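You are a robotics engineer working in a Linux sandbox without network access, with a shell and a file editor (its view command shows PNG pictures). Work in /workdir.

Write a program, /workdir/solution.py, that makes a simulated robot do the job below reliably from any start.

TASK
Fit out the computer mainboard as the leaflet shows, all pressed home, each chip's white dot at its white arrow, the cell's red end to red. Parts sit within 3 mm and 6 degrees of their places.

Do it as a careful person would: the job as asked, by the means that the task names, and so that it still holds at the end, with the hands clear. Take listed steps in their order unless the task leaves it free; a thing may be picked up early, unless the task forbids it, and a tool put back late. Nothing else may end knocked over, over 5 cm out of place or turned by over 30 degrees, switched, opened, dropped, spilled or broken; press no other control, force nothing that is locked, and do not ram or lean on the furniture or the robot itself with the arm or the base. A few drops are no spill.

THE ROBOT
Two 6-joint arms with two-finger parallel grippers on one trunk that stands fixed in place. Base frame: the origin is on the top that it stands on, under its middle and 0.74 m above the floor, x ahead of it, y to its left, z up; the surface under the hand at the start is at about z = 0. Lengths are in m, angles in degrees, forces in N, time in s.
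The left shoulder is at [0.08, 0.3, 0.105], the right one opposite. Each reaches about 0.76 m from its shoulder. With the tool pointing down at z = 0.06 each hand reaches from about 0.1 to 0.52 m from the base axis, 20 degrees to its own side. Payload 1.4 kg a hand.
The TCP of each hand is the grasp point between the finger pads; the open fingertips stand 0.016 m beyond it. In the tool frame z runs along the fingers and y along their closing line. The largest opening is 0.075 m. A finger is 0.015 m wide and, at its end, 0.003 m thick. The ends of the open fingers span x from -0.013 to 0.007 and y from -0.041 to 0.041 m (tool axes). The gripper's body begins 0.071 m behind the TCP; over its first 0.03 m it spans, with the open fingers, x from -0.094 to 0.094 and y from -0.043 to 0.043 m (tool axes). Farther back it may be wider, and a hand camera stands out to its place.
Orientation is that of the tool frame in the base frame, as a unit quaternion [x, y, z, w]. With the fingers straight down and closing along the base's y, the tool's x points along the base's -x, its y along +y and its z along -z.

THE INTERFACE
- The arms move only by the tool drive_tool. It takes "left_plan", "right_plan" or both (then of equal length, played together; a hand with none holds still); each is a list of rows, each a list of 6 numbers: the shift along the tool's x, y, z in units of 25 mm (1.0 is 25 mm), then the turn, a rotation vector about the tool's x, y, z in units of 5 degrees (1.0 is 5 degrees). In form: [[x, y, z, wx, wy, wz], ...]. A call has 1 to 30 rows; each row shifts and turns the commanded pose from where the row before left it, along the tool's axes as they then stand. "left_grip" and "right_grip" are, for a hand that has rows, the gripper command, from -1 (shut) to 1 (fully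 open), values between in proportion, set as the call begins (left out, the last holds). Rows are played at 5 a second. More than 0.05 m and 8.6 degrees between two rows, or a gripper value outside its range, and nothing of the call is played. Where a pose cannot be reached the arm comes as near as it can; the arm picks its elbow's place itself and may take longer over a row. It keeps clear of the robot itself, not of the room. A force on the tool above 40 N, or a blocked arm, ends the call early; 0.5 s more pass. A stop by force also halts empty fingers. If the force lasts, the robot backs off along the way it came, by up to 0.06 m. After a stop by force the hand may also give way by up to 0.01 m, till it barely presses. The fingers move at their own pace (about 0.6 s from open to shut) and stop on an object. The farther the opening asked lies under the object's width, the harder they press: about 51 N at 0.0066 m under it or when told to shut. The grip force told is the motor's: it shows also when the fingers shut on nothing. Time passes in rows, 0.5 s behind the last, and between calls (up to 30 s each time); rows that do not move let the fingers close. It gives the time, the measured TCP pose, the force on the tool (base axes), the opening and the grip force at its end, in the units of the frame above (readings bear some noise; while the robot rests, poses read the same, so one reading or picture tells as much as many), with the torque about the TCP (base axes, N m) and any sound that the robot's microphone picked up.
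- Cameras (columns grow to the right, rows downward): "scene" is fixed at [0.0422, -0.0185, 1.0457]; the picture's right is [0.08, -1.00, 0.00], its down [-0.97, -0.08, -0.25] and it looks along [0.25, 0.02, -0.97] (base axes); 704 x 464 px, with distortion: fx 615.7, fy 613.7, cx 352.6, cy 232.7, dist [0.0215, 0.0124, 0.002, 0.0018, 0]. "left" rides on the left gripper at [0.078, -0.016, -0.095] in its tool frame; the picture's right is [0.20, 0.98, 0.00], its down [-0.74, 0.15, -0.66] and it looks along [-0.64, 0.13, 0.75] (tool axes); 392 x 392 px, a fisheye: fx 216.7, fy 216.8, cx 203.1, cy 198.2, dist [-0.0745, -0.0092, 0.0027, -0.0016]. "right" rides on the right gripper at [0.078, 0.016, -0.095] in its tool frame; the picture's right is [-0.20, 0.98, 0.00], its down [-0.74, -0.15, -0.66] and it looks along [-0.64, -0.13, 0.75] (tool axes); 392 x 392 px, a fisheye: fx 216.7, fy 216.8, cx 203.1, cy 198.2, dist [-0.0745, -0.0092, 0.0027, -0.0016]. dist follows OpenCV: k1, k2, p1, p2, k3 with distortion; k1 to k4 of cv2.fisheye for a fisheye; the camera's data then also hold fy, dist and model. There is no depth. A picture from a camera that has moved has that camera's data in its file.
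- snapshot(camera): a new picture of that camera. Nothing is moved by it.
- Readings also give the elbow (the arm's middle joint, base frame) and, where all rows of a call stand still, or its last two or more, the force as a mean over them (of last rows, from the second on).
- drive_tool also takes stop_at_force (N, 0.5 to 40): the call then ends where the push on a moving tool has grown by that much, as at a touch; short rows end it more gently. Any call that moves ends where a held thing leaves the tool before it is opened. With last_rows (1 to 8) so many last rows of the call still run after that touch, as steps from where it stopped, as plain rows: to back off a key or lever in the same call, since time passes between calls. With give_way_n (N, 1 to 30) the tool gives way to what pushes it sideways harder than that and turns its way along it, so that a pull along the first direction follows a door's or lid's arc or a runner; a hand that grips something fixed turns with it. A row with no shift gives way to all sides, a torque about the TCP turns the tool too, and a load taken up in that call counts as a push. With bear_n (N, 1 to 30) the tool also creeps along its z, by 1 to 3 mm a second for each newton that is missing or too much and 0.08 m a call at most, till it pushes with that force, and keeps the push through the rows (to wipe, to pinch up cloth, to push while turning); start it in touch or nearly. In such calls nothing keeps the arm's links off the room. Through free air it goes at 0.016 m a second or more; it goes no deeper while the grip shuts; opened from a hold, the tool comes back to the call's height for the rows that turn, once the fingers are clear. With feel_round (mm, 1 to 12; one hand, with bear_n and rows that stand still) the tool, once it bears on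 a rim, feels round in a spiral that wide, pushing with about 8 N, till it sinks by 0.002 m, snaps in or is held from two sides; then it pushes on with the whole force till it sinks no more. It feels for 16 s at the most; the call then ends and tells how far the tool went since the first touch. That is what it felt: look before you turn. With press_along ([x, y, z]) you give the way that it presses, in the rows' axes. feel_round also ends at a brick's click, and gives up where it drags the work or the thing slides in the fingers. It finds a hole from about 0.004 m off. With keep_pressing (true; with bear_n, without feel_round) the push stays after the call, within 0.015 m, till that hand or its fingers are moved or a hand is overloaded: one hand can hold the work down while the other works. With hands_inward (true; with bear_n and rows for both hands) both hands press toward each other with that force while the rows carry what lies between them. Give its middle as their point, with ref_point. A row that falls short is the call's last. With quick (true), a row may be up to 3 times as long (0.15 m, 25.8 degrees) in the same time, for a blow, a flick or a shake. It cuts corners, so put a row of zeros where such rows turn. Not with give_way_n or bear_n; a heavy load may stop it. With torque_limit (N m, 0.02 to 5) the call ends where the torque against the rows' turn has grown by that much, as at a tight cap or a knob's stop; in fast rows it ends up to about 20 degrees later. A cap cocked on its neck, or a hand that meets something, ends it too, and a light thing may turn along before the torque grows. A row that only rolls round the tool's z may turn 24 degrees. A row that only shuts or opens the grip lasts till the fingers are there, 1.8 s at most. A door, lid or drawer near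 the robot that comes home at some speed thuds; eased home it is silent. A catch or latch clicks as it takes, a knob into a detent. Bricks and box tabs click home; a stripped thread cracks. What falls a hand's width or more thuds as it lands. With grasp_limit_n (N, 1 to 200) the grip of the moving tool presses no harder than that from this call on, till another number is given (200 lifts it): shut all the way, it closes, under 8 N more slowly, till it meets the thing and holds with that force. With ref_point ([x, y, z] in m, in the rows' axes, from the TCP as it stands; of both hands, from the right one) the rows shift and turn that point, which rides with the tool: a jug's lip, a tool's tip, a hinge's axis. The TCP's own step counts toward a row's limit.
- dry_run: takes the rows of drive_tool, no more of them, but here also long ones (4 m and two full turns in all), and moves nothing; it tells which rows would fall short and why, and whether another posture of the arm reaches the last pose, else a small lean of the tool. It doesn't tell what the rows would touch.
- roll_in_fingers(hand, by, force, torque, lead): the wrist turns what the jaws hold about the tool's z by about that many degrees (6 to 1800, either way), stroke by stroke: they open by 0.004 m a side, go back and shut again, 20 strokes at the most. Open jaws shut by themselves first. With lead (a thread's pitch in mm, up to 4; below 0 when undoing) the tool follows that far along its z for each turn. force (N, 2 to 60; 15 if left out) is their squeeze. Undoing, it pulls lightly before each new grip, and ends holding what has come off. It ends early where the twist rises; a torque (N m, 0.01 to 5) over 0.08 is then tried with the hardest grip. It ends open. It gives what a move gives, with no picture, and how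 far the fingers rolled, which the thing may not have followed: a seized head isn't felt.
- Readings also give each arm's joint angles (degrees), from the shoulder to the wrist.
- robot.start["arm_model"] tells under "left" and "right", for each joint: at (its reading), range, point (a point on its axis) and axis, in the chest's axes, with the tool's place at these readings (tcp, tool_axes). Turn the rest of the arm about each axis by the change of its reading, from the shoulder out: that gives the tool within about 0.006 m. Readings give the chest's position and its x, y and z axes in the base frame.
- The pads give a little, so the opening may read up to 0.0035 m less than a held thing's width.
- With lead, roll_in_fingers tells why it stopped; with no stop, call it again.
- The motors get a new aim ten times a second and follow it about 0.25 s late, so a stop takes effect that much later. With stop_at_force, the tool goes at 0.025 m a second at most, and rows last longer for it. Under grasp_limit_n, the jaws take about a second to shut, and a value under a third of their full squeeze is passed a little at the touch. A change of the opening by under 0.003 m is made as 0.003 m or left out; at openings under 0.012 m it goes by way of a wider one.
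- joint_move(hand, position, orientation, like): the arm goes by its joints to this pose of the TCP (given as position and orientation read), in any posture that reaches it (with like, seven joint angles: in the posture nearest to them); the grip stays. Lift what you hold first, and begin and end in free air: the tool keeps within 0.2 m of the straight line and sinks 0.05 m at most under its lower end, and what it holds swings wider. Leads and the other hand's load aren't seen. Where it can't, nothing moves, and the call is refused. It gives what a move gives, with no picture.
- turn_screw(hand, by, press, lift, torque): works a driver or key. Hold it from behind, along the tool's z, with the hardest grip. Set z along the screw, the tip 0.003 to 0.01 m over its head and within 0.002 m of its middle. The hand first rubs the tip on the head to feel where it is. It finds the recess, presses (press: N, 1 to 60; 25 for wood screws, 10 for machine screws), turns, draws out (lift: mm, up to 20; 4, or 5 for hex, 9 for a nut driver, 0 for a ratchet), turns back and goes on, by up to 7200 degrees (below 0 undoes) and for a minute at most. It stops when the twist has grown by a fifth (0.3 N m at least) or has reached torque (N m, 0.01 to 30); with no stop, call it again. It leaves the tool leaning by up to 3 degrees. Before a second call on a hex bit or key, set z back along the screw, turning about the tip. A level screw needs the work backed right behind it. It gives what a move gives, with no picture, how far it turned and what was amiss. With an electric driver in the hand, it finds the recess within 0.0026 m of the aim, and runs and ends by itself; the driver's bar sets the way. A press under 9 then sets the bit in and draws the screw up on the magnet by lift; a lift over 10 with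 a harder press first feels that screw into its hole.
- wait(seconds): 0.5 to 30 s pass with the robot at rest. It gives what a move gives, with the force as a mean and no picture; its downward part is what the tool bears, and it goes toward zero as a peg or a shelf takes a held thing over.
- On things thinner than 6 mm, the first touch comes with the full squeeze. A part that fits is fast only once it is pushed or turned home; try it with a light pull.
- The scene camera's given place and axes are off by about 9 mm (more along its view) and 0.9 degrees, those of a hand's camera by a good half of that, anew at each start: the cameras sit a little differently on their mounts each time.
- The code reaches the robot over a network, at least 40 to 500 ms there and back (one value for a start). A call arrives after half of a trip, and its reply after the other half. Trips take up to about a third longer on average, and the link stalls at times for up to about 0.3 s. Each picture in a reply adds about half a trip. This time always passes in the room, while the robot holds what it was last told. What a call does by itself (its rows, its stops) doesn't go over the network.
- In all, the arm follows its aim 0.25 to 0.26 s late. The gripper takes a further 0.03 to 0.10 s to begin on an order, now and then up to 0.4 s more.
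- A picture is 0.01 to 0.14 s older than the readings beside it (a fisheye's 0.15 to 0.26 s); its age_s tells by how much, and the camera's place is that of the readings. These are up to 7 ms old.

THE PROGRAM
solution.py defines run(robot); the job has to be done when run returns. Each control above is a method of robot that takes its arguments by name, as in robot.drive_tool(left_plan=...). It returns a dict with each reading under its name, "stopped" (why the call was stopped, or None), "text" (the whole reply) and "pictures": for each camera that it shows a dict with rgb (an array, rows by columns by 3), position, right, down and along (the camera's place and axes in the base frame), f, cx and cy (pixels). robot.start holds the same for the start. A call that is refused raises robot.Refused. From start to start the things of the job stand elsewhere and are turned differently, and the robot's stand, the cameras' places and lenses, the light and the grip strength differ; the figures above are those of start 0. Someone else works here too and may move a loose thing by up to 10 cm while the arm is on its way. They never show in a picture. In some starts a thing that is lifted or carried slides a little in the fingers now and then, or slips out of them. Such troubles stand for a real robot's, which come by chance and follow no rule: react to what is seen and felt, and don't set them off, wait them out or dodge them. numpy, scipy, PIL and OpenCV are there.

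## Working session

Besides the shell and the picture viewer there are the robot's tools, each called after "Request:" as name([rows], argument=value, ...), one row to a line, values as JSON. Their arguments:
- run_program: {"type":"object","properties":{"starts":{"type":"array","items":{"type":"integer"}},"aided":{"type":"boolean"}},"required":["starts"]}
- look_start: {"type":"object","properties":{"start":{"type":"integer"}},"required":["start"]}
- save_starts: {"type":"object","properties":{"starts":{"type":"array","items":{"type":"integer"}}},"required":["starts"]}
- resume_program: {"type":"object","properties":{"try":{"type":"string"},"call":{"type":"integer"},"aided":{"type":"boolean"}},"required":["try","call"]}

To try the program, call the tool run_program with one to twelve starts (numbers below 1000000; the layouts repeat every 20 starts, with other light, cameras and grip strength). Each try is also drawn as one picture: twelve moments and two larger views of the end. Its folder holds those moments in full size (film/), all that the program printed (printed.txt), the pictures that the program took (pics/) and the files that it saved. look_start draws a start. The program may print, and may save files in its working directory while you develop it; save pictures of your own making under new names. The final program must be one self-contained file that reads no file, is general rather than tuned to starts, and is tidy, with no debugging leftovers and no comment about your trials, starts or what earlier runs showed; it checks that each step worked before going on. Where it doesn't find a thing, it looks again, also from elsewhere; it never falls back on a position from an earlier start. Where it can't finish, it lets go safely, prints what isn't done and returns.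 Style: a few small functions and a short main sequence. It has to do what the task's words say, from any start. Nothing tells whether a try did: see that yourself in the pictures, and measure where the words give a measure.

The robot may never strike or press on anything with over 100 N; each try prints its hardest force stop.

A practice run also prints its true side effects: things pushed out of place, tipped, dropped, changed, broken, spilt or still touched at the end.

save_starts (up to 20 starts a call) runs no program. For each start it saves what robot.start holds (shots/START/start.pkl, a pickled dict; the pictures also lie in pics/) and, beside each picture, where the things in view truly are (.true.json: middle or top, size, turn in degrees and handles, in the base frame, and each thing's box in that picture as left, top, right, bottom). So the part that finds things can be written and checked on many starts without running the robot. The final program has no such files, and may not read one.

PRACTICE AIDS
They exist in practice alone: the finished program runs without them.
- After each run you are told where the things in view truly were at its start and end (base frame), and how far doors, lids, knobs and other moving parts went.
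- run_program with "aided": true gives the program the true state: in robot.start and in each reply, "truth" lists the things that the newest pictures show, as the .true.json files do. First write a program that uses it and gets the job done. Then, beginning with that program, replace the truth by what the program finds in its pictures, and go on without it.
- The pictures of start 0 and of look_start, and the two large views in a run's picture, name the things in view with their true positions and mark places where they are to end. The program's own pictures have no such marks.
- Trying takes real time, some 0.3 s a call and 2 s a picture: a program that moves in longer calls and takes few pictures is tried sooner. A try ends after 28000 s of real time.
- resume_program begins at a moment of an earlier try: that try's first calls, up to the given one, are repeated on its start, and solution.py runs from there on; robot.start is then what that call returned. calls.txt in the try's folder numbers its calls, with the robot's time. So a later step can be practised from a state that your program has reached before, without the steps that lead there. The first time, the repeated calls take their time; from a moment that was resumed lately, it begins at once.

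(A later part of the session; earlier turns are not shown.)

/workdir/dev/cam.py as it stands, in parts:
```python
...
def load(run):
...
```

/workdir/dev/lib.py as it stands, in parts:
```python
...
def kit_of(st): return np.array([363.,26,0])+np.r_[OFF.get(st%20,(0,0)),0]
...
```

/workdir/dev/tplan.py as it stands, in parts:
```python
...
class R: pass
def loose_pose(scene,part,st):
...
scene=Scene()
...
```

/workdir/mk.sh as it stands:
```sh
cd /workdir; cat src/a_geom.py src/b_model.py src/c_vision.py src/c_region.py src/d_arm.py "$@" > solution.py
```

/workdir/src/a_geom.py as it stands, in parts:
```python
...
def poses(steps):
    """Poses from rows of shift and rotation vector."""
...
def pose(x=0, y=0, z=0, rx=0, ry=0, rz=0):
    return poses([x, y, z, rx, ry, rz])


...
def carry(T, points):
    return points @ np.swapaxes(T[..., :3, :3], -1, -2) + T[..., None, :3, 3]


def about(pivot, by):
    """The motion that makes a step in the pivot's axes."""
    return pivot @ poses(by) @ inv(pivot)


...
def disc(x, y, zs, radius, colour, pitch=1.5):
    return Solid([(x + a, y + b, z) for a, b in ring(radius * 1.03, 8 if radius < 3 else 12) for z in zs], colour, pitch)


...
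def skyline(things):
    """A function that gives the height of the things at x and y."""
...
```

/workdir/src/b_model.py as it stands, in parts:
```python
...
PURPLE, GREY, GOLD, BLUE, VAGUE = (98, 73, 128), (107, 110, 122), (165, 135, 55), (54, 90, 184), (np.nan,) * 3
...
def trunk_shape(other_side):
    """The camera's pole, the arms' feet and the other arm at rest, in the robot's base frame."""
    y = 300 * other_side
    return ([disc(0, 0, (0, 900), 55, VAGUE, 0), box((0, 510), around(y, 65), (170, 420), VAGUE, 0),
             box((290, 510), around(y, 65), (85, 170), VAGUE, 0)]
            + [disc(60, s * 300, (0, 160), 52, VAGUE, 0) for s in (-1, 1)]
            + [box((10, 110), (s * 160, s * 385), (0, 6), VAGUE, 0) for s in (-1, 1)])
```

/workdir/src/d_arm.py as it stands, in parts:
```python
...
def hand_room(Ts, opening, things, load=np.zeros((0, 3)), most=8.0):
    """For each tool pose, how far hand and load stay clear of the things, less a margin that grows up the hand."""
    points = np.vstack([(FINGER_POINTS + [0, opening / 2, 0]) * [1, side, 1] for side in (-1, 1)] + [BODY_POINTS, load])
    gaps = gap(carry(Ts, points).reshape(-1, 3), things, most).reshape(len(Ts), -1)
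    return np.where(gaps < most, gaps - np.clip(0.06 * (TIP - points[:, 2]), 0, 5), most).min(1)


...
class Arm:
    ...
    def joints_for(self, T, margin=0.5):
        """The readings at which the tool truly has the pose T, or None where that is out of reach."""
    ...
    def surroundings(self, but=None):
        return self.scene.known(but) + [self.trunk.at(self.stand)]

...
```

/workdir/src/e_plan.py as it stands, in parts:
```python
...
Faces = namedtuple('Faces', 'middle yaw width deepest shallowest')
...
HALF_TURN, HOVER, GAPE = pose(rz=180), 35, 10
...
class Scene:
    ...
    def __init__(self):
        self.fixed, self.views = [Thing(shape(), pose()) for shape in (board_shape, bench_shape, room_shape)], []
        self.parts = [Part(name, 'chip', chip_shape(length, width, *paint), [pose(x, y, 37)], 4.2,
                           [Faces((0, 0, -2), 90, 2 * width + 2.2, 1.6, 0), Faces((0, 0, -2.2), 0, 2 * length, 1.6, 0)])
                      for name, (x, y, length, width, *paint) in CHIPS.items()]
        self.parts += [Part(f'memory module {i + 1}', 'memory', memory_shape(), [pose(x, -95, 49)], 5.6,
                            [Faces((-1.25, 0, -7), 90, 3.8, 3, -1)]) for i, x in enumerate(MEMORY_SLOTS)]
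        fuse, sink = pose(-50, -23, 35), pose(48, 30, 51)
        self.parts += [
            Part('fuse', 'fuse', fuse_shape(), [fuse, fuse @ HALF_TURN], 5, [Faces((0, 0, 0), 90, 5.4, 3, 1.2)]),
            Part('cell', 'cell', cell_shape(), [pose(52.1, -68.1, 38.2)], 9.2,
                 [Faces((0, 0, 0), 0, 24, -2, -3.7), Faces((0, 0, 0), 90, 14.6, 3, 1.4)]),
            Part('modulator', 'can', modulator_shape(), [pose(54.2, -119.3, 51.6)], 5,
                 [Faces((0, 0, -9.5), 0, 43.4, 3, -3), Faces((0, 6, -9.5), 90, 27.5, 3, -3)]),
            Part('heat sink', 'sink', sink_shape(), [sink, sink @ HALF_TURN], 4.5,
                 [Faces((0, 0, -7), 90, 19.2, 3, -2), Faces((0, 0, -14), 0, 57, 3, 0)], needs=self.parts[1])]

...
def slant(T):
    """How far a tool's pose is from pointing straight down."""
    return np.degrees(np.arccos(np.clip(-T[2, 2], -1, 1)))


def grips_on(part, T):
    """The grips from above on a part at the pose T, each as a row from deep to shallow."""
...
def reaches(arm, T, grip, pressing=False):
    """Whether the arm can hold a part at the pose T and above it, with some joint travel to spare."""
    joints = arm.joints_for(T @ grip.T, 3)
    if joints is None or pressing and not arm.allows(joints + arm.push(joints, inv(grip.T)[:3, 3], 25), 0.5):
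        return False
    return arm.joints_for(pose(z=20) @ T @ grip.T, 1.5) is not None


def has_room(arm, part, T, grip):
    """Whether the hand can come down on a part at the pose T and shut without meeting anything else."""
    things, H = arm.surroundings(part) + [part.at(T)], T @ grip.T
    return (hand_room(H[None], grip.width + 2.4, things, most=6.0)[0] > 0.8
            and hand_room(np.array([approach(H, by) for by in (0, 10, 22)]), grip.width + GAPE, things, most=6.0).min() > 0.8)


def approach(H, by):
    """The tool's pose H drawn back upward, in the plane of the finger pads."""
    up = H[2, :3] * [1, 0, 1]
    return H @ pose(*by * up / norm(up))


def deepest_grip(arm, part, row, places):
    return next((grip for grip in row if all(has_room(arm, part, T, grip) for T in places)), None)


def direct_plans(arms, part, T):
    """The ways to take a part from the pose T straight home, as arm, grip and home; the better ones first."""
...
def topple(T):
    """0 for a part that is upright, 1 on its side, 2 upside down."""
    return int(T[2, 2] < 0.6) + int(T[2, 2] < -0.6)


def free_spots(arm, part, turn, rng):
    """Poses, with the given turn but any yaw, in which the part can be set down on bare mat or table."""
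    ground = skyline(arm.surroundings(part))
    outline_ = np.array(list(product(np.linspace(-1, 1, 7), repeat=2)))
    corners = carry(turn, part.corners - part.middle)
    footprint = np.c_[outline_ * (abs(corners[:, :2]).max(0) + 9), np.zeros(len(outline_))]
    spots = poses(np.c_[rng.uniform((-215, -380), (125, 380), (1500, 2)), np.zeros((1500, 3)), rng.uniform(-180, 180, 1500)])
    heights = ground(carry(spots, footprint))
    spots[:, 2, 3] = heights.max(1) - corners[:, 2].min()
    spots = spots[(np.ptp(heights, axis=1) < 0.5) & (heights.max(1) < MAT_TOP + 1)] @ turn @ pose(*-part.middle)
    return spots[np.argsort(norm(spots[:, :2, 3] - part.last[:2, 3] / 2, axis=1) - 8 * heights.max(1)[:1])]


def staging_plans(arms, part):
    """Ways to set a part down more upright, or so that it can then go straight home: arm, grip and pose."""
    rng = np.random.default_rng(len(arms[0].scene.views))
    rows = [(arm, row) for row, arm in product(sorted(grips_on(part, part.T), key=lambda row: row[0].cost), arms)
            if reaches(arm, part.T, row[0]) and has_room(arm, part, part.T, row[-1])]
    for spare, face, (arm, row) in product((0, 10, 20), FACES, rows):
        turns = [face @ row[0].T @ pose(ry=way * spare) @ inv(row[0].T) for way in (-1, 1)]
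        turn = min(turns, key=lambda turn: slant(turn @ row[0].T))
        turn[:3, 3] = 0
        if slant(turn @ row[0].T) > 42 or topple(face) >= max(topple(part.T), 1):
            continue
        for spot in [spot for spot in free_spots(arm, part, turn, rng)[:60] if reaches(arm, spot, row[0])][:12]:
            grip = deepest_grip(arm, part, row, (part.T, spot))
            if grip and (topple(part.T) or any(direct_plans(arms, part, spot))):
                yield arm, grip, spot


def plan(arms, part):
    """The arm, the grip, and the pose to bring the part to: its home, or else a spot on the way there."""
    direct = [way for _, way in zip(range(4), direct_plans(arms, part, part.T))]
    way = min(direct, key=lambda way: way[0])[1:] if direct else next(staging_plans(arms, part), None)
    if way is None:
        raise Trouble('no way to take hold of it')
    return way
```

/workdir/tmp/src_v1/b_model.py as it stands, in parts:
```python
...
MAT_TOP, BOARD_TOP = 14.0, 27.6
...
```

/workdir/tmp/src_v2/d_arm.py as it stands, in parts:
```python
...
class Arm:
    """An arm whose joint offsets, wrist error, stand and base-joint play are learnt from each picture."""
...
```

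```bash
cd /workdir; cat > dev/tplan2.py <<'E'
import sys; st=int(sys.argv[1]); k=int(sys.argv[2]); sys.argv=sys.argv[:1]
exec(open('/workdir/dev/tplan.py').read())
r=R(); r.start=pickle.load(open('/workdir/shots/%d/start.pkl'%st,'rb')); arms=[Arm(r,s,scene) for s in('left','right')]
for a in arms: a.stand=pose(*-kit_of(st))
for p in scene.parts[:-2]: p.lay(p.homes[0])
for p in scene.parts[-2:]: p.lay(loose_pose(scene,p,st))
part=scene.parts[k]; print(part.T)
for row in grips_on(part,part.T):
    for arm in arms:
        g=row[-1]; H=part.T@g.T; q=arm.joints_for(H,-30)
        if q is None: continue
        things=arm.surroundings(part)+[part]
        print(arm.side,'w',g.width,'slant %.0f home %.0f'%(slant(H),slant(part.homes[0]@g.T)),q.round(),reaches(arm,part.T,row[0]),np.array([hand_room(H[None],g.width+2.4,[t])[0] for t in things[:3]+things[-2:]]).round(1),has_room(arm,part,part.T,g))
E
python dev/tplan2.py 0 -1; python dev/tplan2.py 3 -2
```

```text
[[   0.66    0.73   -0.2  -169.75]
 [  -0.75    0.63   -0.17 -258.52]
 [   0.      0.26    0.97   24.76]
 [   0.      0.      0.      1.  ]]
right w 19.2 slant 47 home 32 [ -0. -75. 165.  52.  61. -31.] True [  8.    2.3   8.  -46.4   0.9] False
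right w 19.2 slant 39 home 24 [ 12. -65. 161.  48.  72. -24.] True [  8.    8.    8.  -51.2   0.9] False
right w 19.2 slant 31 home 16 [ 19. -53. 157.  47.  79. -19.] True [  8.    8.    8.  -51.3   1. ] False
right w 19.2 slant 23 home 8 [ 23. -42. 152.  48.  83. -16.] True [  8.    7.8   8.  -51.4   1. ] False
right w 19.2 slant 15 home 0 [ 27. -32. 147.  50.  86. -14.] True [  8.    7.3   8.  -38.1   1. ] False
right w 19.2 slant 7 home 8 [ 29. -22. 142.  53.  89. -12.] True [  8.    6.9   8.  -22.4   1. ] False
right w 19.2 slant 1 home 16 [ 30. -13. 137.  57.  90. -11.] True [ 8.   6.1  8.  -6.2  0.8] False
right w 19.2 slant 9 home 24 [ 32.  -4. 131.  61.  91.  -9.] True [8.  5.5 8.  8.  0.7] False
left w 19.2 slant 17 home 32 [ 66.  63.  34.  78.  74. 108.] True [  8.    5.4   8.  -27.6   0.5] False
right w 19.2 slant 17 home 32 [ 32.   5. 126.  66.  92.  -8.] True [8.  5.4 8.  8.  0.5] False
left w 19.2 slant 25 home 40 [ 64.  58.  46.  69.  66. 106.] True [  8.    5.4   8.  -32.4   0.2] False
right w 19.2 slant 25 home 40 [ 33.  13. 121.  70.  93.  -7.] True [8.  5.4 8.  8.  0.2] False
left w 19.2 slant 33 home 48 [ 62.  57.  54.  62.  58. 105.] True [ -0.1   4.1   8.  -33.8   0.1] False
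right w 19.2 slant 33 home 48 [ 34.  21. 116.  75.  94.  -6.] True [-0.1  4.1  8.   8.   0.1] False
left w 19.2 slant 41 home 56 [ 60.  56.  59.  55.  50. 104.] True [ -5.8   0.8   8.  -24.8   0.1] False
right w 19.2 slant 41 home 56 [ 34.  29. 111.  80.  95.  -5.] True [-5.8  0.8  8.   8.   0.1] False
left w 19.2 slant 49 home 64 [ 58.  57.  64.  49.  42. 104.] True [ -7.2 -11.2   8.  -12.8  -0. ] False
right w 19.2 slant 49 home 64 [ 34.  37. 107.  85.  95.  -4.] False [ -7.2 -11.2   8.    8.   -0. ] False
left w 19.2 slant 49 home 64 [ 65.  54.  53.  55.  43. -67.] True [ -6.  -12.    8.  -13.2  -0.1] False
left w 19.2 slant 41 home 56 [ 67.  58.  43.  64.  51. -67.] True [ -6.4   1.8   8.  -24.8   0.1] False
left w 19.2 slant 33 home 48 [ 70.  65.  27.  75.  59. -66.] False [ -0.1   4.3   8.  -33.8   0.5] False
left w 57 slant 50 home 48 [ 86.  41.  82.  20. 126.  18.] True [ 8.  -9.1  8.  -8.3  1.1] False
right w 57 slant 50 home 48 [ 74. -18. 152.  68. 136. 139.] False [ 8.  -9.1  8.  -5.8  1.1] False
left w 57 slant 42 home 40 [ 84.  47.  67.  37. 122.  21.] True [  8.   -4.9   8.  -24.6   1.1] False
right w 57 slant 42 home 40 [ 65. -30. 154.  63. 132. 122.] False [ 8.  -4.9  8.  -5.4  1.1] False
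left w 57 slant 35 home 32 [ 83.  57.  47.  56. 119.  24.] True [  8.   -0.8   8.  -38.9   1.1] False
right w 57 slant 35 home 32 [ 54. -40. 156.  58. 124. 105.] True [ 8.  -0.8  8.  -7.8  1.1] False
right w 57 slant 28 home 24 [ 40. -46. 156.  54. 114.  88.] True [ 8.  -0.1  8.  -9.2  1.1] False
right w 57 slant 22 home 16 [ 25. -46. 156.  52. 101.  74.] True [ 8.   0.8  8.  -5.5  1.2] False
right w 57 slant 17 home 8 [ 12. -42. 155.  50.  90.  62.] True [ 8.   1.7  8.  -0.6  1.2] False
right w 57 slant 15 home 0 [  3. -35. 153.  50.  81.  53.] True [ 8.   2.6  8.  -0.6  1.2] False
right w 57 slant 17 home 8 [ -5. -26. 150.  51.  74.  44.] True [ 8.   1.8  8.  -3.4  1.2] False
right w 57 slant 22 home 16 [ -9. -16. 147.  52.  68.  37.] True [ 8.   1.   8.  -5.4  1.2] False
right w 57 slant 28 home 24 [-13.  -6. 144.  54.  64.  30.] True [ 8.   0.2  8.  -4.8  1.2] False
right w 57 slant 35 home 32 [-15.   4. 140.  58.  61.  24.] True [ 8.  -0.5  8.   1.   1. ] False
right w 57 slant 42 home 40 [-16.  14. 135.  61.  59.  19.] True [  8. -11.   8.   8.   1.] False
right w 57 slant 50 home 48 [-17.  23. 131.  66.  57.  13.] True [  8.  -11.5   0.2   8.    0.8] False
right w 57 slant 35 home 32 [  -2.  -21.  147.   68.   58. -141.] False [ 8.  -0.8  8.   1.   1.1] False
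right w 57 slant 28 home 24 [   6.  -31.  151.   63.   62. -129.] False [ 8.  -0.1  8.  -4.8  1.1] False
right w 57 slant 22 home 16 [  17.  -40.  153.   59.   69. -115.] True [ 8.   0.8  8.  -5.4  1.2] False
right w 57 slant 17 home 8 [  31.  -45.  155.   56.   79. -100.] True [ 8.   1.7  8.  -8.   1.2] False
right w 57 slant 15 home 0 [ 45. -45. 156.  54.  91. -86.] True [ 8.   2.6  8.  -6.6  1.2] False
right w 57 slant 17 home 8 [ 58. -41. 157.  52. 102. -73.] True [ 8.   1.8  8.  -5.9  1.2] False
right w 57 slant 22 home 16 [ 69. -33. 156.  51. 111. -61.] True [ 8.   1.   8.  -0.4  1.2] False
right w 57 slant 28 home 24 [ 76. -23. 155.  51. 118. -51.] True [ 8.   0.2  8.  -0.6  1.2] False
right w 57 slant 35 home 32 [ 81. -12. 153.  51. 123. -42.] True [ 8.  -0.5  8.  -2.6  1. ] False
right w 57 slant 42 home 40 [ 85.  -0. 150.  52. 127. -33.] True [  8.   -6.8   8.  -12.4   1. ] False
right w 57 slant 50 home 48 [ 87.  11. 147.  55. 130. -26.] True [  8.   -9.1   8.  -33.3   0.8] False
[[  -0.75    0.66    0.     90.77]
 [   0.66    0.75   -0.   -429.41]
 [  -0.      0.     -1.      0.05]
 [   0.      0.      0.      1.  ]]
right w 43.4 slant 4 home 176 [-18.  47.  62.  75.  88.  23.] True [  8.    8.  -30.8   8.    0.9] False
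right w 43.4 slant 12 home 168 [-19.  58.  44.  89.  86.  22.] False [  8.    8.  -46.9   8.    0.8] False
right w 43.4 slant 44 home 136 [ -7.   9. 127.   5. 113.  26.] True [  8.  -11.2   8.    8.    0.5] False
right w 43.4 slant 36 home 144 [ -9.  13. 118.  18. 108.  27.] True [8.  8.  8.  8.  0.6] False
right w 43.4 slant 28 home 152 [-11.  18. 108.  29. 103.  27.] True [8.  8.  8.  8.  0.7] False
right w 43.4 slant 20 home 160 [-13.  23.  98.  40.  99.  26.] True [ 8.   8.  -0.4  8.   0.9] False
right w 43.4 slant 12 home 168 [-15.  30.  88.  51.  95.  26.] True [  8.    8.  -10.5   8.    0.9] False
right w 43.4 slant 4 home 176 [-17.  38.  76.  63.  92.  24.] True [  8.    8.  -19.7   8.    0.9] False
right w 27.5 slant 4 home 176 [-21.  28.  93.  58.  86. 110.] True [  8.    8.  -31.3   8.    0.9] False
right w 27.5 slant 12 home 168 [-25.  27.  97.  53.  78. 106.] True [  8.    8.  -47.3   8.    0.8] False
right w 27.5 slant 20 home 160 [-28.  26. 101.  48.  71. 103.] True [  8.    8.  -47.5   8.    0.5] False
right w 27.5 slant 28 home 152 [-32.  27. 104.  44.  62. 101.] True [  8.    8.  -47.1   8.    0. ] False
right w 27.5 slant 36 home 144 [-34.  28. 107.  40.  54.  98.] True [  8.    8.  -47.2   8.   -2.4] False
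right w 27.5 slant 44 home 136 [-37.  31. 108.  37.  46.  96.] True [  8.    0.6 -47.4   8.   -3.2] False
right w 27.5 slant 44 home 136 [ -3.  59.  45. 106. 123. 137.] False [  8.  -11.2   8.    8.    0.5] False
right w 27.5 slant 36 home 144 [ -6.  51.  57.  95. 119. 131.] False [8.  2.9 8.  8.  0.6] False
right w 27.5 slant 28 home 152 [ -8.  44.  66.  86. 113. 126.] False [8.  8.  8.  8.  0.7] False
right w 27.5 slant 20 home 160 [-11.  38.  74.  77. 107. 121.] False [8.  8.  8.  8.  0.9] True
right w 27.5 slant 12 home 168 [-15.  34.  81.  70. 101. 117.] False [ 8.   8.  -8.   8.   0.9] False
right w 27.5 slant 4 home 176 [-18.  30.  87.  64.  94. 113.] True [  8.    8.  -18.6   8.    0.9] False
right w 27.5 slant 4 home 176 [ -7.  41.  72.  69.  93. -56.] True [  8.    8.  -18.6   8.    0.9] False
right w 27.5 slant 12 home 168 [ -5.  47.  64.  76. 100. -53.] True [ 8.   8.  -8.   8.   0.8] False
right w 27.5 slant 20 home 160 [ -2.  53.  55.  84. 106. -50.] False [8.  8.  8.  8.  0.6] False
right w 27.5 slant 28 home 152 [ -0.  62.  44.  93. 111. -46.] False [8.  8.  8.  8.  0.6] False
right w 27.5 slant 36 home 144 [  1.  74.  25. 107. 116. -42.] False [ 8.  -0.   8.   8.   0.5] False
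right w 27.5 slant 44 home 136 [-27.  24. 103.  40.  48. -71.] True [  8.    1.2 -47.5   8.    0.5] False
right w 27.5 slant 36 home 144 [-24.  25.  99.  44.  56. -69.] True [  8.    8.  -47.1   8.    0.6] False
right w 27.5 slant 28 home 152 [-20.  26.  95.  48.  64. -67.] True [  8.    8.  -47.3   8.    0.7] False
right w 27.5 slant 20 home 160 [-17.  28.  90.  53.  72. -64.] True [  8.    8.  -47.5   8.    0.9] False
right w 27.5 slant 12 home 168 [-13.  32.  85.  58.  79. -62.] True [  8.    8.  -46.    8.    0.9] False
right w 27.5 slant 4 home 176 [-10.  36.  79.  63.  87. -59.] True [  8.    8.  -31.3   8.    0.9] False
```

```bash
cd /workdir; python - <<'E'
s=open('src/e_plan.py').read()
a=s.index("    things, H = arm.surroundings(part)"); b=s.index("def approach")
s=s[:a]+"""    things, H = arm.surroundings(part), T @ grip.T
    way = np.array([approach(H, by) for by in (0, 10, 22)])
    return (hand_room(way[:1], grip.width, things, most=6.0)[0] > 0.8
            and hand_room(way[:1], grip.width + 5, [part.at(T)], most=6.0)[0] > 0
            and hand_room(way, grip.width + GAPE, things, most=6.0).min() > 0.8)


"""+s[b:]
s=s.replace("for spare, face, (arm, row) in product((0, 10, 20), FACES, rows):","for spare, face, (arm, row) in product((0, 12, 24), FACES, rows):")
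s=s.replace("    return spots[np.argsort(norm(spots[:, :2, 3] - part.last[:2, 3] / 2, axis=1) - 8 * heights.max(1)[:1])]","    return spots[np.argsort(norm(spots[:, :2, 3] - part.last[:2, 3] / 2, axis=1) - 6 * spots[:, 2, 3])]")
open('src/e_plan.py','w').write(s)
s=open('src/b_model.py').read()
s=s.replace("disc(60, s * 300, (0, 160), 52, VAGUE, 0)","disc(60, s * 300, (0, 145), 46, VAGUE, 0)")
open('src/b_model.py','w').write(s)
E
(python dev/tplan.py 0 1 2 3 4 5 6 7 8 9 > tmp/p1.txt &  python dev/tplan.py 10 11 12 13 14 15 16 17 18 19 > tmp/p2.txt; wait); cat tmp/p1.txt tmp/p2.txt | awk -F'|' '{split($1,a," "); print a[1], $8,"|",$14,"|",$15,"|",$16}'; cat tmp/p1.txt tmp/p2.txt | grep -E '^(1|13|17|12) ' | cut -d'|' -f1-13
```

```text
0  leftp:l0/0 y-90 w16 tip-3.6  |  celll:r8/8 y-0 w24 tip3.6  |  modur:r6/16 y-0 w43 tip-12.4  |  heatk:r9/24 y13 w19 tip-7.5 ->(-108 -184 t0) r16/16 y90 w19 tip-9.9
1  leftp:l0/0 y90 w16 tip-3.6  |  celll:r0/0 y-0 w24 tip2.8  |  modur:r6/0 y-0 w43 tip-12.5  |  heatk:r1/16 y90 w19 tip-9.9
2  leftp:r0/0 y-0 w52 tip-3.8  |  celll:r0/0 y-0 w24 tip2.8  |  modur:r13/0 y-0 w43 tip-12.5  |  heatk:r1/16 y90 w19 tip-9.9
3  leftp:l0/0 y-90 w16 tip-3.6  |  celll:r8/8 y-0 w24 tip3.6  |  modur:r28/38 y-65 w43 tip-6.9 ->(52 -200 t114) r27/40 y105 w43 tip-10.8 ->(11 -196 t24) r1/0 y-0 w43 tip-12.5  |  heatk:r12/16 y90 w19 tip-9.9
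4  leftp:l0/0 y-90 w16 tip-3.6  |  celll:r8/8 y-0 w24 tip3.6  |  modur:r13/0 y-0 w43 tip-12.5  |  heatk:r16/16 y90 w19 tip-9.9
5  leftp:r0/0 y-0 w52 tip-3.8  |  celll:r0/0 y-0 w24 tip2.8  |  modur:r13/0 y-0 w43 tip-12.5  |  heatk:r26/40 y-32 w57 tip-14.6 ->(-70 -218 t24) r1/0 y90 w19 tip-10.0
6  leftp:l0/0 y-90 w16 tip-3.6  |  celll:r8/8 y-0 w24 tip3.6  |  modur:r6/0 y-0 w43 tip-12.5  |  heatk:r18/16 y90 w19 tip-9.9
7  leftp:l0/0 y-90 w16 tip-3.6  |  celll:r8/8 y-0 w24 tip3.6  |  modur:r13/0 y90 w28 tip-12.5  |  heatk:FAIL(0s)
8  leftp:l0/0 y-90 w16 tip-3.6  |  celll:r8/8 y-0 w24 tip3.6  |  modur:r6/0 y-0 w43 tip-12.5  |  heatk:FAIL(0s)
9  leftp:l0/0 y-90 w16 tip-3.6  |  celll:r8/8 y-0 w24 tip3.6  |  modur:r13/0 y-0 w43 tip-12.5  |  heatk:l7/0 y-90 w19 tip-10.0
10  leftp:l0/0 y90 w16 tip-3.6  |  celll:r8/8 y-0 w24 tip3.6  |  modur:r17/0 y90 w28 tip-12.5  |  heatk:l0/0 y-0 w57 tip-17.0
11  leftp:l0/0 y-90 w16 tip-3.6  |  celll:r8/8 y-0 w24 tip3.6  |  modur:r8/24 y90 w28 tip-12.2  |  heatk:r16/16 y90 w19 tip-9.9
12  leftp:l0/0 y90 w16 tip-3.6  |  celll:r8/8 y-0 w24 tip3.6  |  modur:r13/0 y90 w28 tip-12.5  |  heatk:r13/16 y103 w19 tip-7.6 ->(43 -206 t0) r24/24 y90 w19 tip-9.7
13  leftp:r0/0 y-0 w52 tip-3.8  |  celll:r0/0 y-0 w24 tip2.8  |  modur:r28/32 y13 w43 tip-12.0 ->(47 -205 t0) r0/0 y90 w28 tip-12.5  |  heatk:r0/0 y90 w19 tip-10.0
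14  leftp:l0/0 y-90 w16 tip-3.6  |  celll:r8/8 y-0 w24 tip3.6  |  modur:r20/32 y13 w43 tip-12.0 ->(47 -205 t0) r0/0 y90 w28 tip-12.5  |  heatk:r16/16 y90 w19 tip-9.9
15  leftp:l0/0 y-90 w16 tip-3.6  |  celll:r8/8 y-0 w24 tip3.6  |  modur:r21/16 y90 w28 tip-12.4  |  heatk:r16/16 y-0 w57 tip-14.6
16  leftp:l0/0 y-90 w16 tip-3.6  |  celll:r8/8 y-0 w24 tip3.6  |  modur:r13/0 y90 w28 tip-12.5  |  heatk:r9/16 y90 w19 tip-8.3
17  leftp:l0/0 y-90 w16 tip-3.6  |  celll:r0/0 y-0 w24 tip2.8  |  modur:FAIL(0s)  |  heatk:r8/8 y90 w19 tip-10.0
18  leftp:l0/0 y-90 w16 tip-3.6  |  celll:r8/8 y-0 w24 tip3.6  |  modur:r13/0 y90 w28 tip-12.5  |  heatk:r16/16 y-0 w57 tip-15.3
19  leftp:l0/0 y-90 w16 tip-3.6  |  celll:r8/8 y-0 w24 tip3.6  |  modur:r35/36 y2 w43 tip-11.5 ->(25 -205 t12) r0/0 y-0 w43 tip-12.5  |  heatk:r1/16 y90 w19 tip-9.9
1 procr:l0/0 y90 w16 tip-3.6 | videp:l0/0 y-90 w16 tip-3.6 | clocl:l0/0 y-90 w12 tip-3.6 | systp:l0/0 y90 w16 tip-3.6 | lettp:l0/0 y-90 w16 tip-3.6 | sounp:l0/0 y-90 w16 tip-3.6 | righp:l0/0 y-90 w16 tip-3.6 | leftp:l0/0 y90 w16 tip-3.6 | memo1:r4/0 y90 w4 tip-10.0 | memo2:r4/0 y90 w4 tip-10.0 | memo3:r4/0 y90 w4 tip-10.0 | memo4:r4/0 y90 w4 tip-10.0 | fusee:r0/0 y90 w5 tip-3.0 
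12 procr:l0/0 y90 w16 tip-3.6 | videp:l0/0 y90 w16 tip-3.6 | clocl:l0/0 y-90 w12 tip-3.6 | systp:l0/0 y90 w16 tip-3.6 | lettp:l0/0 y90 w16 tip-3.6 | sounp:l0/0 y-90 w16 tip-3.6 | righp:l0/0 y-90 w16 tip-3.6 | leftp:l0/0 y90 w16 tip-3.6 | memo1:r4/0 y90 w4 tip-10.0 | memo2:r4/0 y90 w4 tip-10.0 | memo3:r4/0 y90 w4 tip-10.0 | memo4:r4/0 y90 w4 tip-10.0 | fusee:r0/0 y90 w5 tip-3.0 
13 procr:l0/0 y-90 w16 tip-3.6 | videp:l8/8 y-90 w16 tip-3.6 | clocl:l16/16 y-90 w12 tip-2.8 | systp:l0/0 y-90 w16 tip-3.6 | lettp:l0/0 y-90 w16 tip-3.6 | sounp:l8/8 y-90 w16 tip-3.6 | righp:l0/0 y-90 w16 tip-3.6 | leftp:r0/0 y-0 w52 tip-3.8 | memo1:r4/0 y90 w4 tip-10.0 | memo2:r4/0 y90 w4 tip-10.0 | memo3:r4/0 y90 w4 tip-10.0 | memo4:r4/0 y90 w4 tip-10.0 | fusee:r0/0 y90 w5 tip-3.0 
17 procr:l0/0 y90 w16 tip-3.6 | videp:l0/0 y-90 w16 tip-3.6 | clocl:l0/0 y-90 w12 tip-3.6 | systp:l0/0 y90 w16 tip-3.6 | lettp:l0/0 y-90 w16 tip-3.6 | sounp:l0/0 y-90 w16 tip-3.6 | righp:l0/0 y-90 w16 tip-3.6 | leftp:l0/0 y-90 w16 tip-3.6 | memo1:r4/0 y90 w4 tip-10.0 | memo2:r4/0 y90 w4 tip-10.0 | memo3:r4/0 y90 w4 tip-10.0 | memo4:r4/0 y90 w4 tip-10.0 | fusee:r0/0 y90 w5 tip-3.0 
```

```bash
cd /workdir; sed -i 's/hand_room(H\[None\],g.width+2.4,\[t\])/hand_room(H[None],g.width+5,[t])/' dev/tplan2.py; python dev/tplan2.py 7 -1; python dev/tplan2.py 8 -1; python dev/tplan2.py 17 -2
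```

```text
[[  -0.     -0.1     0.99  170.93]
 [  -0.     -0.99   -0.1  -322.94]
 [   1.     -0.      0.      9.6 ]
 [   0.      0.      0.      1.  ]]
right w 57 slant 46 home 136 [  2.  17. 120.  -3.  96.   6.] True [  8.  -11.3   8.    8.    2.1] False
right w 57 slant 38 home 128 [  2.  21. 110.  12.  95.   6.] True [ 8.  -4.3  8.   8.   2.1] False
right w 57 slant 30 home 120 [ 1. 26. 99. 26. 94.  6.] True [ 8.  -4.1  8.   8.   2.1] False
right w 57 slant 22 home 112 [ 1. 32. 86. 40. 93.  6.] True [ 8.  -3.4  8.   8.   2.1] False
right w 57 slant 14 home 104 [ 1. 41. 72. 54. 92.  6.] True [ 8.  -3.1  8.   8.   2.1] False
right w 57 slant 6 home 96 [ 0. 51. 54. 70. 91.  6.] True [ 8.  -2.4  8.   8.   2.1] False
[[  -0.     -0.98    0.17  -79.44]
 [   0.     -0.17   -0.98 -394.84]
 [   1.     -0.      0.      9.6 ]
 [   0.      0.      0.      1.  ]]
right w 57 slant 50 home 40 [ -34.   23.  112.   85.   57. -147.] False [  8.   -8.9 -47.3   8.    2.1] False
right w 57 slant 42 home 48 [ -31.   16.  116.   78.   60. -140.] False [  8.    1.  -47.4   8.    2.1] False
right w 57 slant 34 home 56 [ -27.    9.  121.   72.   64. -132.] False [  8.    0.5 -44.    8.    2.1] False
right w 57 slant 26 home 64 [ -23.    3.  125.   67.   68. -125.] False [  8.    0.1 -30.7   8.    2.1] False
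right w 57 slant 18 home 72 [ -17.   -2.  128.   62.   74. -118.] False [  8.   -0.1 -16.4   8.    2.1] False
right w 57 slant 10 home 80 [ -11.   -5.  132.   57.   81. -112.] True [ 8.  -0.3  0.5  8.   2.1] False
right w 57 slant 2 home 88 [  -5.   -8.  135.   54.   88. -105.] True [ 8.  -1.2  8.   8.   2. ] False
right w 57 slant 6 home 96 [  2.  -9. 137.  51.  96. -98.] True [ 8.  -1.7  8.   8.   2. ] False
right w 57 slant 14 home 104 [  8.  -8. 139.  48. 104. -92.] True [ 8. -3.  8.  8.  2.] False
right w 57 slant 22 home 112 [ 14.  -5. 140.  47. 112. -85.] True [ 8.  -4.3  8.   8.   2. ] False
right w 57 slant 30 home 120 [ 20.  -1. 141.  45. 120. -79.] True [ 8.  -4.6  8.   8.   2. ] False
right w 57 slant 38 home 128 [ 25.   5. 141.  45. 127. -72.] True [ 8.  -6.4  8.   8.   2.2] False
right w 57 slant 46 home 136 [ 28.  12. 140.  46. 133. -65.] True [  8.  -11.6   8.    8.    2.2] False
right w 57 slant 46 home 136 [ 12.  -6. 140.  49. 136.  93.] True [  8.  -10.7   8.    8.    2.1] False
right w 57 slant 38 home 128 [  6.  -9. 139.  47. 128.  85.] True [ 8.  -4.1  8.   8.   2.1] False
right w 57 slant 30 home 120 [ -1. -10. 138.  46. 119.  78.] True [ 8.  -3.   8.   8.   2.1] False
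right w 57 slant 22 home 112 [ -7. -10. 136.  47. 111.  71.] True [ 8.  -2.9  8.   8.   2.1] False
right w 57 slant 14 home 104 [-14.  -7. 133.  48. 103.  66.] True [ 8.  -1.9  8.   8.   2.1] False
right w 57 slant 6 home 96 [-19.  -4. 131.  50.  95.  60.] True [ 8.  -1.7  8.   8.   2.1] False
right w 57 slant 2 home 88 [-25.   1. 127.  53.  88.  55.] True [ 8.  -1.1  8.   8.   2. ] False
right w 57 slant 10 home 80 [-29.   6. 124.  56.  82.  51.] True [  8.   -1.  -23.3   8.    2. ] False
right w 57 slant 18 home 72 [-33.  12. 120.  60.  77.  46.] True [  8.   -0.8 -47.2   8.    2. ] False
right w 57 slant 26 home 64 [-36.  19. 116.  64.  72.  41.] True [  8.   -0.5 -47.2   8.    2. ] False
right w 57 slant 34 home 56 [-38.  26. 112.  69.  68.  37.] True [  8.   -0.  -47.1   8.    2. ] False
right w 57 slant 42 home 48 [-40.  33. 108.  74.  64.  32.] True [  8.    0.5 -47.4   8.    2.2] False
right w 57 slant 50 home 40 [-41.  40. 103.  80.  61.  27.] True [  8.   -9.4 -47.4   8.    2.2] False
[[  -0.     -1.      0.03   39.42]
 [   0.     -0.03   -1.   -400.97]
 [   1.     -0.      0.     13.75]
 [   0.      0.      0.      1.  ]]
right w 43.4 slant 50 home 40 [ -31.   31.   97.   85.   50. -135.] False [  8.   -8.2 -47.1   8.    1.7] False
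right w 43.4 slant 42 home 48 [ -28.   25.  101.   78.   55. -128.] False [  8.    8.  -47.4   8.    1.8] False
right w 43.4 slant 34 home 56 [ -24.   20.  105.   72.   60. -121.] False [  8.    8.  -47.4   8.    1.8] False
right w 43.4 slant 26 home 64 [ -20.   15.  109.   66.   66. -114.] True [  8.    8.  -37.1   8.    1.7] False
right w 43.4 slant 18 home 72 [ -15.   12.  112.   62.   73. -108.] True [  8.    8.  -22.2   8.    1.8] False
right w 43.4 slant 10 home 80 [ -11.    9.  115.   58.   80. -103.] True [ 8.   8.  -4.6  8.   1.8] False
right w 43.4 slant 2 home 88 [ -6.   8. 117.  55.  88. -98.] True [8.  8.  8.  8.  1.9] True
right w 43.4 slant 6 home 96 [ -0.   8. 119.  53.  96. -92.] True [8.  8.  8.  8.  1.8] True
right w 43.4 slant 14 home 104 [  4.   9. 120.  51. 104. -88.] True [8.  7.4 8.  8.  1.8] True
right w 43.4 slant 22 home 112 [  9.  12. 121.  50. 112. -83.] True [8.  5.7 8.  8.  1.7] True
right w 43.4 slant 30 home 120 [ 13.  15. 121.  50. 119. -78.] True [8.  3.3 8.  8.  1.8] True
right w 43.4 slant 38 home 128 [ 16.  20. 120.  51. 127. -72.] True [8.  0.2 8.  8.  1.8] False
right w 43.4 slant 46 home 136 [ 19.  25. 119.  53. 133. -66.] True [  8.  -11.1   8.    8.    1.7] False
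right w 43.4 slant 46 home 136 [  7.  12. 119.  54. 136.  98.] True [  8.  -11.5   8.    8.    1.7] False
right w 43.4 slant 38 home 128 [  3.   9. 119.  52. 128.  91.] True [8.  6.3 8.  8.  1.8] False
right w 43.4 slant 30 home 120 [ -2.   7. 119.  51. 120.  85.] True [8.  8.  8.  8.  1.7] True
right w 43.4 slant 22 home 112 [ -7.   7. 118.  51. 112.  80.] True [8.  8.  8.  8.  1.7] True
right w 43.4 slant 14 home 104 [-12.   8. 116.  52. 104.  75.] True [8.  8.  8.  8.  1.8] True
right w 43.4 slant 6 home 96 [-17.  10. 114.  54.  96.  71.] True [8.  8.  8.  8.  1.9] True
right w 43.4 slant 2 home 88 [-22.  13. 111.  56.  88.  66.] True [8.  8.  8.  8.  1.9] True
right w 43.4 slant 10 home 80 [-26.  17. 108.  59.  81.  62.] True [  8.    8.  -34.2   8.    1.8] False
right w 43.4 slant 18 home 72 [-29.  22. 105.  62.  75.  58.] True [  8.    8.  -47.2   8.    1.7] False
right w 43.4 slant 26 home 64 [-32.  27. 102.  66.  69.  53.] True [  8.    8.  -47.1   8.    1.7] False
right w 43.4 slant 34 home 56 [-35.  33.  98.  71.  63.  48.] True [  8.    8.  -47.4   8.    1.8] False
right w 43.4 slant 42 home 48 [-37.  39.  94.  77.  59.  43.] True [  8.    8.  -47.2   8.    1.7] False
right w 43.4 slant 50 home 40 [-38.  46.  89.  83.  54.  37.] True [  8.   -8.2 -47.2   8.    1.8] False
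```

```bash
cd /workdir; python - <<'E'
s=open('src/e_plan.py').read()
s=s.replace("grip.width + 5, [part.at(T)]","grip.width + 4, [part.at(T)]")
s=s.replace("[Faces((0, 0, -7), 90, 19.2, 3, -2), Faces((0, 0, -14), 0, 57, 3, 0)], needs=self.parts[1])]",
"""[Faces((0, 0, -7), 90, 19.2, 3, -2), Faces((0, 0, -14), 0, 57, 3, 0), Faces((0, 0, -4.5), 0, 51.8, 3, -3)],
                 needs=self.parts[1])]""")
a=s.index("def free_spots"); b=s.index("def plan(")
s=s[:a]+'''def takings(arms, part, T):
    """The arms and rows of grips by which a part can be taken from the pose T."""
    for row, arm in product(sorted(grips_on(part, T), key=lambda row: row[0].cost), arms):
        if reaches(arm, T, row[0]) and has_room(arm, part, T, row[-1]):
            yield arm, row


def leads_on(arms, part, T):
    """Whether a part at the pose T can go straight home or, if it lies toppled, be turned up further."""
    if topple(T):
        return any(slant(part.homes[0] @ row[0].T) < 90 * topple(T) - 28 for _, row in takings(arms, part, T))
    return any(direct_plans(arms, part, T))


def free_spots(arm, part, face):
    """Poses, on the given face and with any yaw, in which the part can lie on bare mat or table; near ones first."""
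    rng, n = np.random.default_rng(len(arm.scene.views)), 2000
    lying_so = face @ pose(*-part.middle)
    corners = carry(lying_so, part.corners)
    footprint = np.array(list(product(np.linspace(-1, 1, 9), np.linspace(-1, 1, 9), [0]))) * (abs(corners).max(0) + 11)
    spots = poses(np.c_[rng.uniform((-215, -380), (125, 380), (n, 2)), np.zeros((n, 3)), rng.uniform(-180, 180, n)])
    heights = skyline(arm.surroundings(part))(carry(spots, footprint))
    spots[:, 2, 3] = heights.max(1) - corners[:, 2].min()
    spots = spots[(np.ptp(heights, axis=1) < 0.5) & (heights.max(1) < MAT_TOP + 1)]
    return spots[np.argsort(norm(spots[:, :2, 3] - part.last[:2, 3] / 2, axis=1) - 6 * spots[:, 2, 3])] @ lying_so


def tipped(part, spot, grip, by):
    """The part's pose over a spot, tipped about the closing line so that the tool leans less."""
    axis = pose(*part.middle - grip.T[:3, 3]) @ grip.T
    T = min((spot @ about(axis, [0, 0, 0, 0, way * by, 0]) for way in (-1, 1)), key=lambda T: slant(T @ grip.T))
    return pose(z=carry(spot, part.corners)[:, 2].min() - carry(T, part.corners)[:, 2].min()) @ T


def staging_plans(arms, part):
    """Ways to set a part down so that the job can go on from there: arm, grip and pose."""
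    rows, now = list(takings(arms, part, part.T)), topple(part.T)
    onward = [(face, by) for by in (0, 12, 24) for face in FACES if topple(face) < max(now, 1)]
    for (face, by), (arm, row) in product(onward + [(face, 0) for face in FACES if 0 < topple(face) == now], rows):
        if slant(tipped(part, face, row[0], by) @ row[0].T) < 42:
            spots = [(spot, tipped(part, spot, row[0], by)) for spot in free_spots(arm, part, face)[:80]]
            for spot, T in [(spot, T) for spot, T in spots if reaches(arm, T, row[0])][:12]:
                grip = deepest_grip(arm, part, row, (part.T, T))
                if grip and leads_on(arms, part, spot):
                    yield arm, grip, T


'''+s[b:]
open('src/e_plan.py','w').write(s)
E
(python dev/tplan.py 0 1 2 3 4 5 6 7 8 9 > tmp/p1.txt &  python dev/tplan.py 10 11 12 13 14 15 16 17 18 19 > tmp/p2.txt; wait); cat tmp/p1.txt tmp/p2.txt | awk -F'|' '{split($1,a," "); print a[1], $15,"|",$16}'
```

```text
0  modur:r6/16 y-0 w43 tip-12.4  |  heatk:r22/16 y-0 w52 tip-7.4
1  modur:r6/0 y-0 w43 tip-12.5  |  heatk:r1/16 y90 w19 tip-9.9
2  modur:r13/0 y-0 w43 tip-12.5  |  heatk:r1/16 y90 w19 tip-9.9
3  modur:r36/30 y120 w43 tip-11.0 ->(48 -214 t114) r27/40 y21 w43 tip-10.8 ->(66 -196 t24) r1/0 y90 w28 tip-12.5  |  heatk:r12/16 y90 w19 tip-9.9
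4  modur:r13/0 y-0 w43 tip-12.5  |  heatk:r16/16 y90 w19 tip-9.9
5  modur:r13/0 y-0 w43 tip-12.5  |  heatk:r42/36 y-125 w52 tip-6.5 ->(-102 -175 t12) r0/0 y90 w19 tip-10.0
6  modur:r6/0 y-0 w43 tip-12.5  |  heatk:r18/16 y90 w19 tip-9.9
7  modur:r13/0 y90 w28 tip-12.5  |  heatk:r6/6 y-94 w52 tip-4.4 ->(105 -190 t90) r26/40 y105 w57 tip-14.6 ->(53 -234 t24) r16/16 y90 w19 tip-9.9
8  modur:r6/0 y-0 w43 tip-12.5  |  heatk:r2/2 y-87 w52 tip-4.6 ->(-67 -201 t90) r42/36 y-102 w57 tip-14.9 ->(-76 -179 t12) r16/16 y90 w19 tip-9.9
9  modur:r13/0 y-0 w43 tip-12.5  |  heatk:l7/0 y-90 w19 tip-10.0
10  modur:r17/0 y90 w28 tip-12.5  |  heatk:l0/0 y-0 w57 tip-17.0
11  modur:r8/24 y90 w28 tip-12.2  |  heatk:r16/16 y90 w19 tip-9.9
12  modur:r13/0 y90 w28 tip-12.5  |  heatk:r13/16 y-19 w19 tip-7.6 ->(26 -204 t0) l24/24 y-90 w19 tip-9.7
13  modur:r28/32 y21 w43 tip-12.0 ->(62 -198 t0) r0/0 y90 w28 tip-12.5  |  heatk:r0/0 y90 w19 tip-10.0
14  modur:r20/32 y21 w43 tip-12.0 ->(62 -198 t0) r0/0 y90 w28 tip-12.5  |  heatk:r16/16 y90 w19 tip-9.9
15  modur:r21/16 y90 w28 tip-12.4  |  heatk:r16/16 y-0 w57 tip-14.6
16  modur:r13/0 y90 w28 tip-12.5  |  heatk:r9/16 y90 w19 tip-8.3
17  modur:r2/2 y93 w43 tip-9.6 ->(-67 -204 t90) r42/36 y-103 w43 tip-9.9 ->(-106 -178 t12) r0/0 y90 w28 tip-12.5  |  heatk:r8/8 y90 w19 tip-10.0
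18  modur:r13/0 y90 w28 tip-12.5  |  heatk:r16/16 y-0 w57 tip-15.3
19  modur:r35/36 y76 w43 tip-11.5 ->(56 -210 t12) r0/0 y-0 w43 tip-12.5  |  heatk:r1/16 y90 w19 tip-9.9
```

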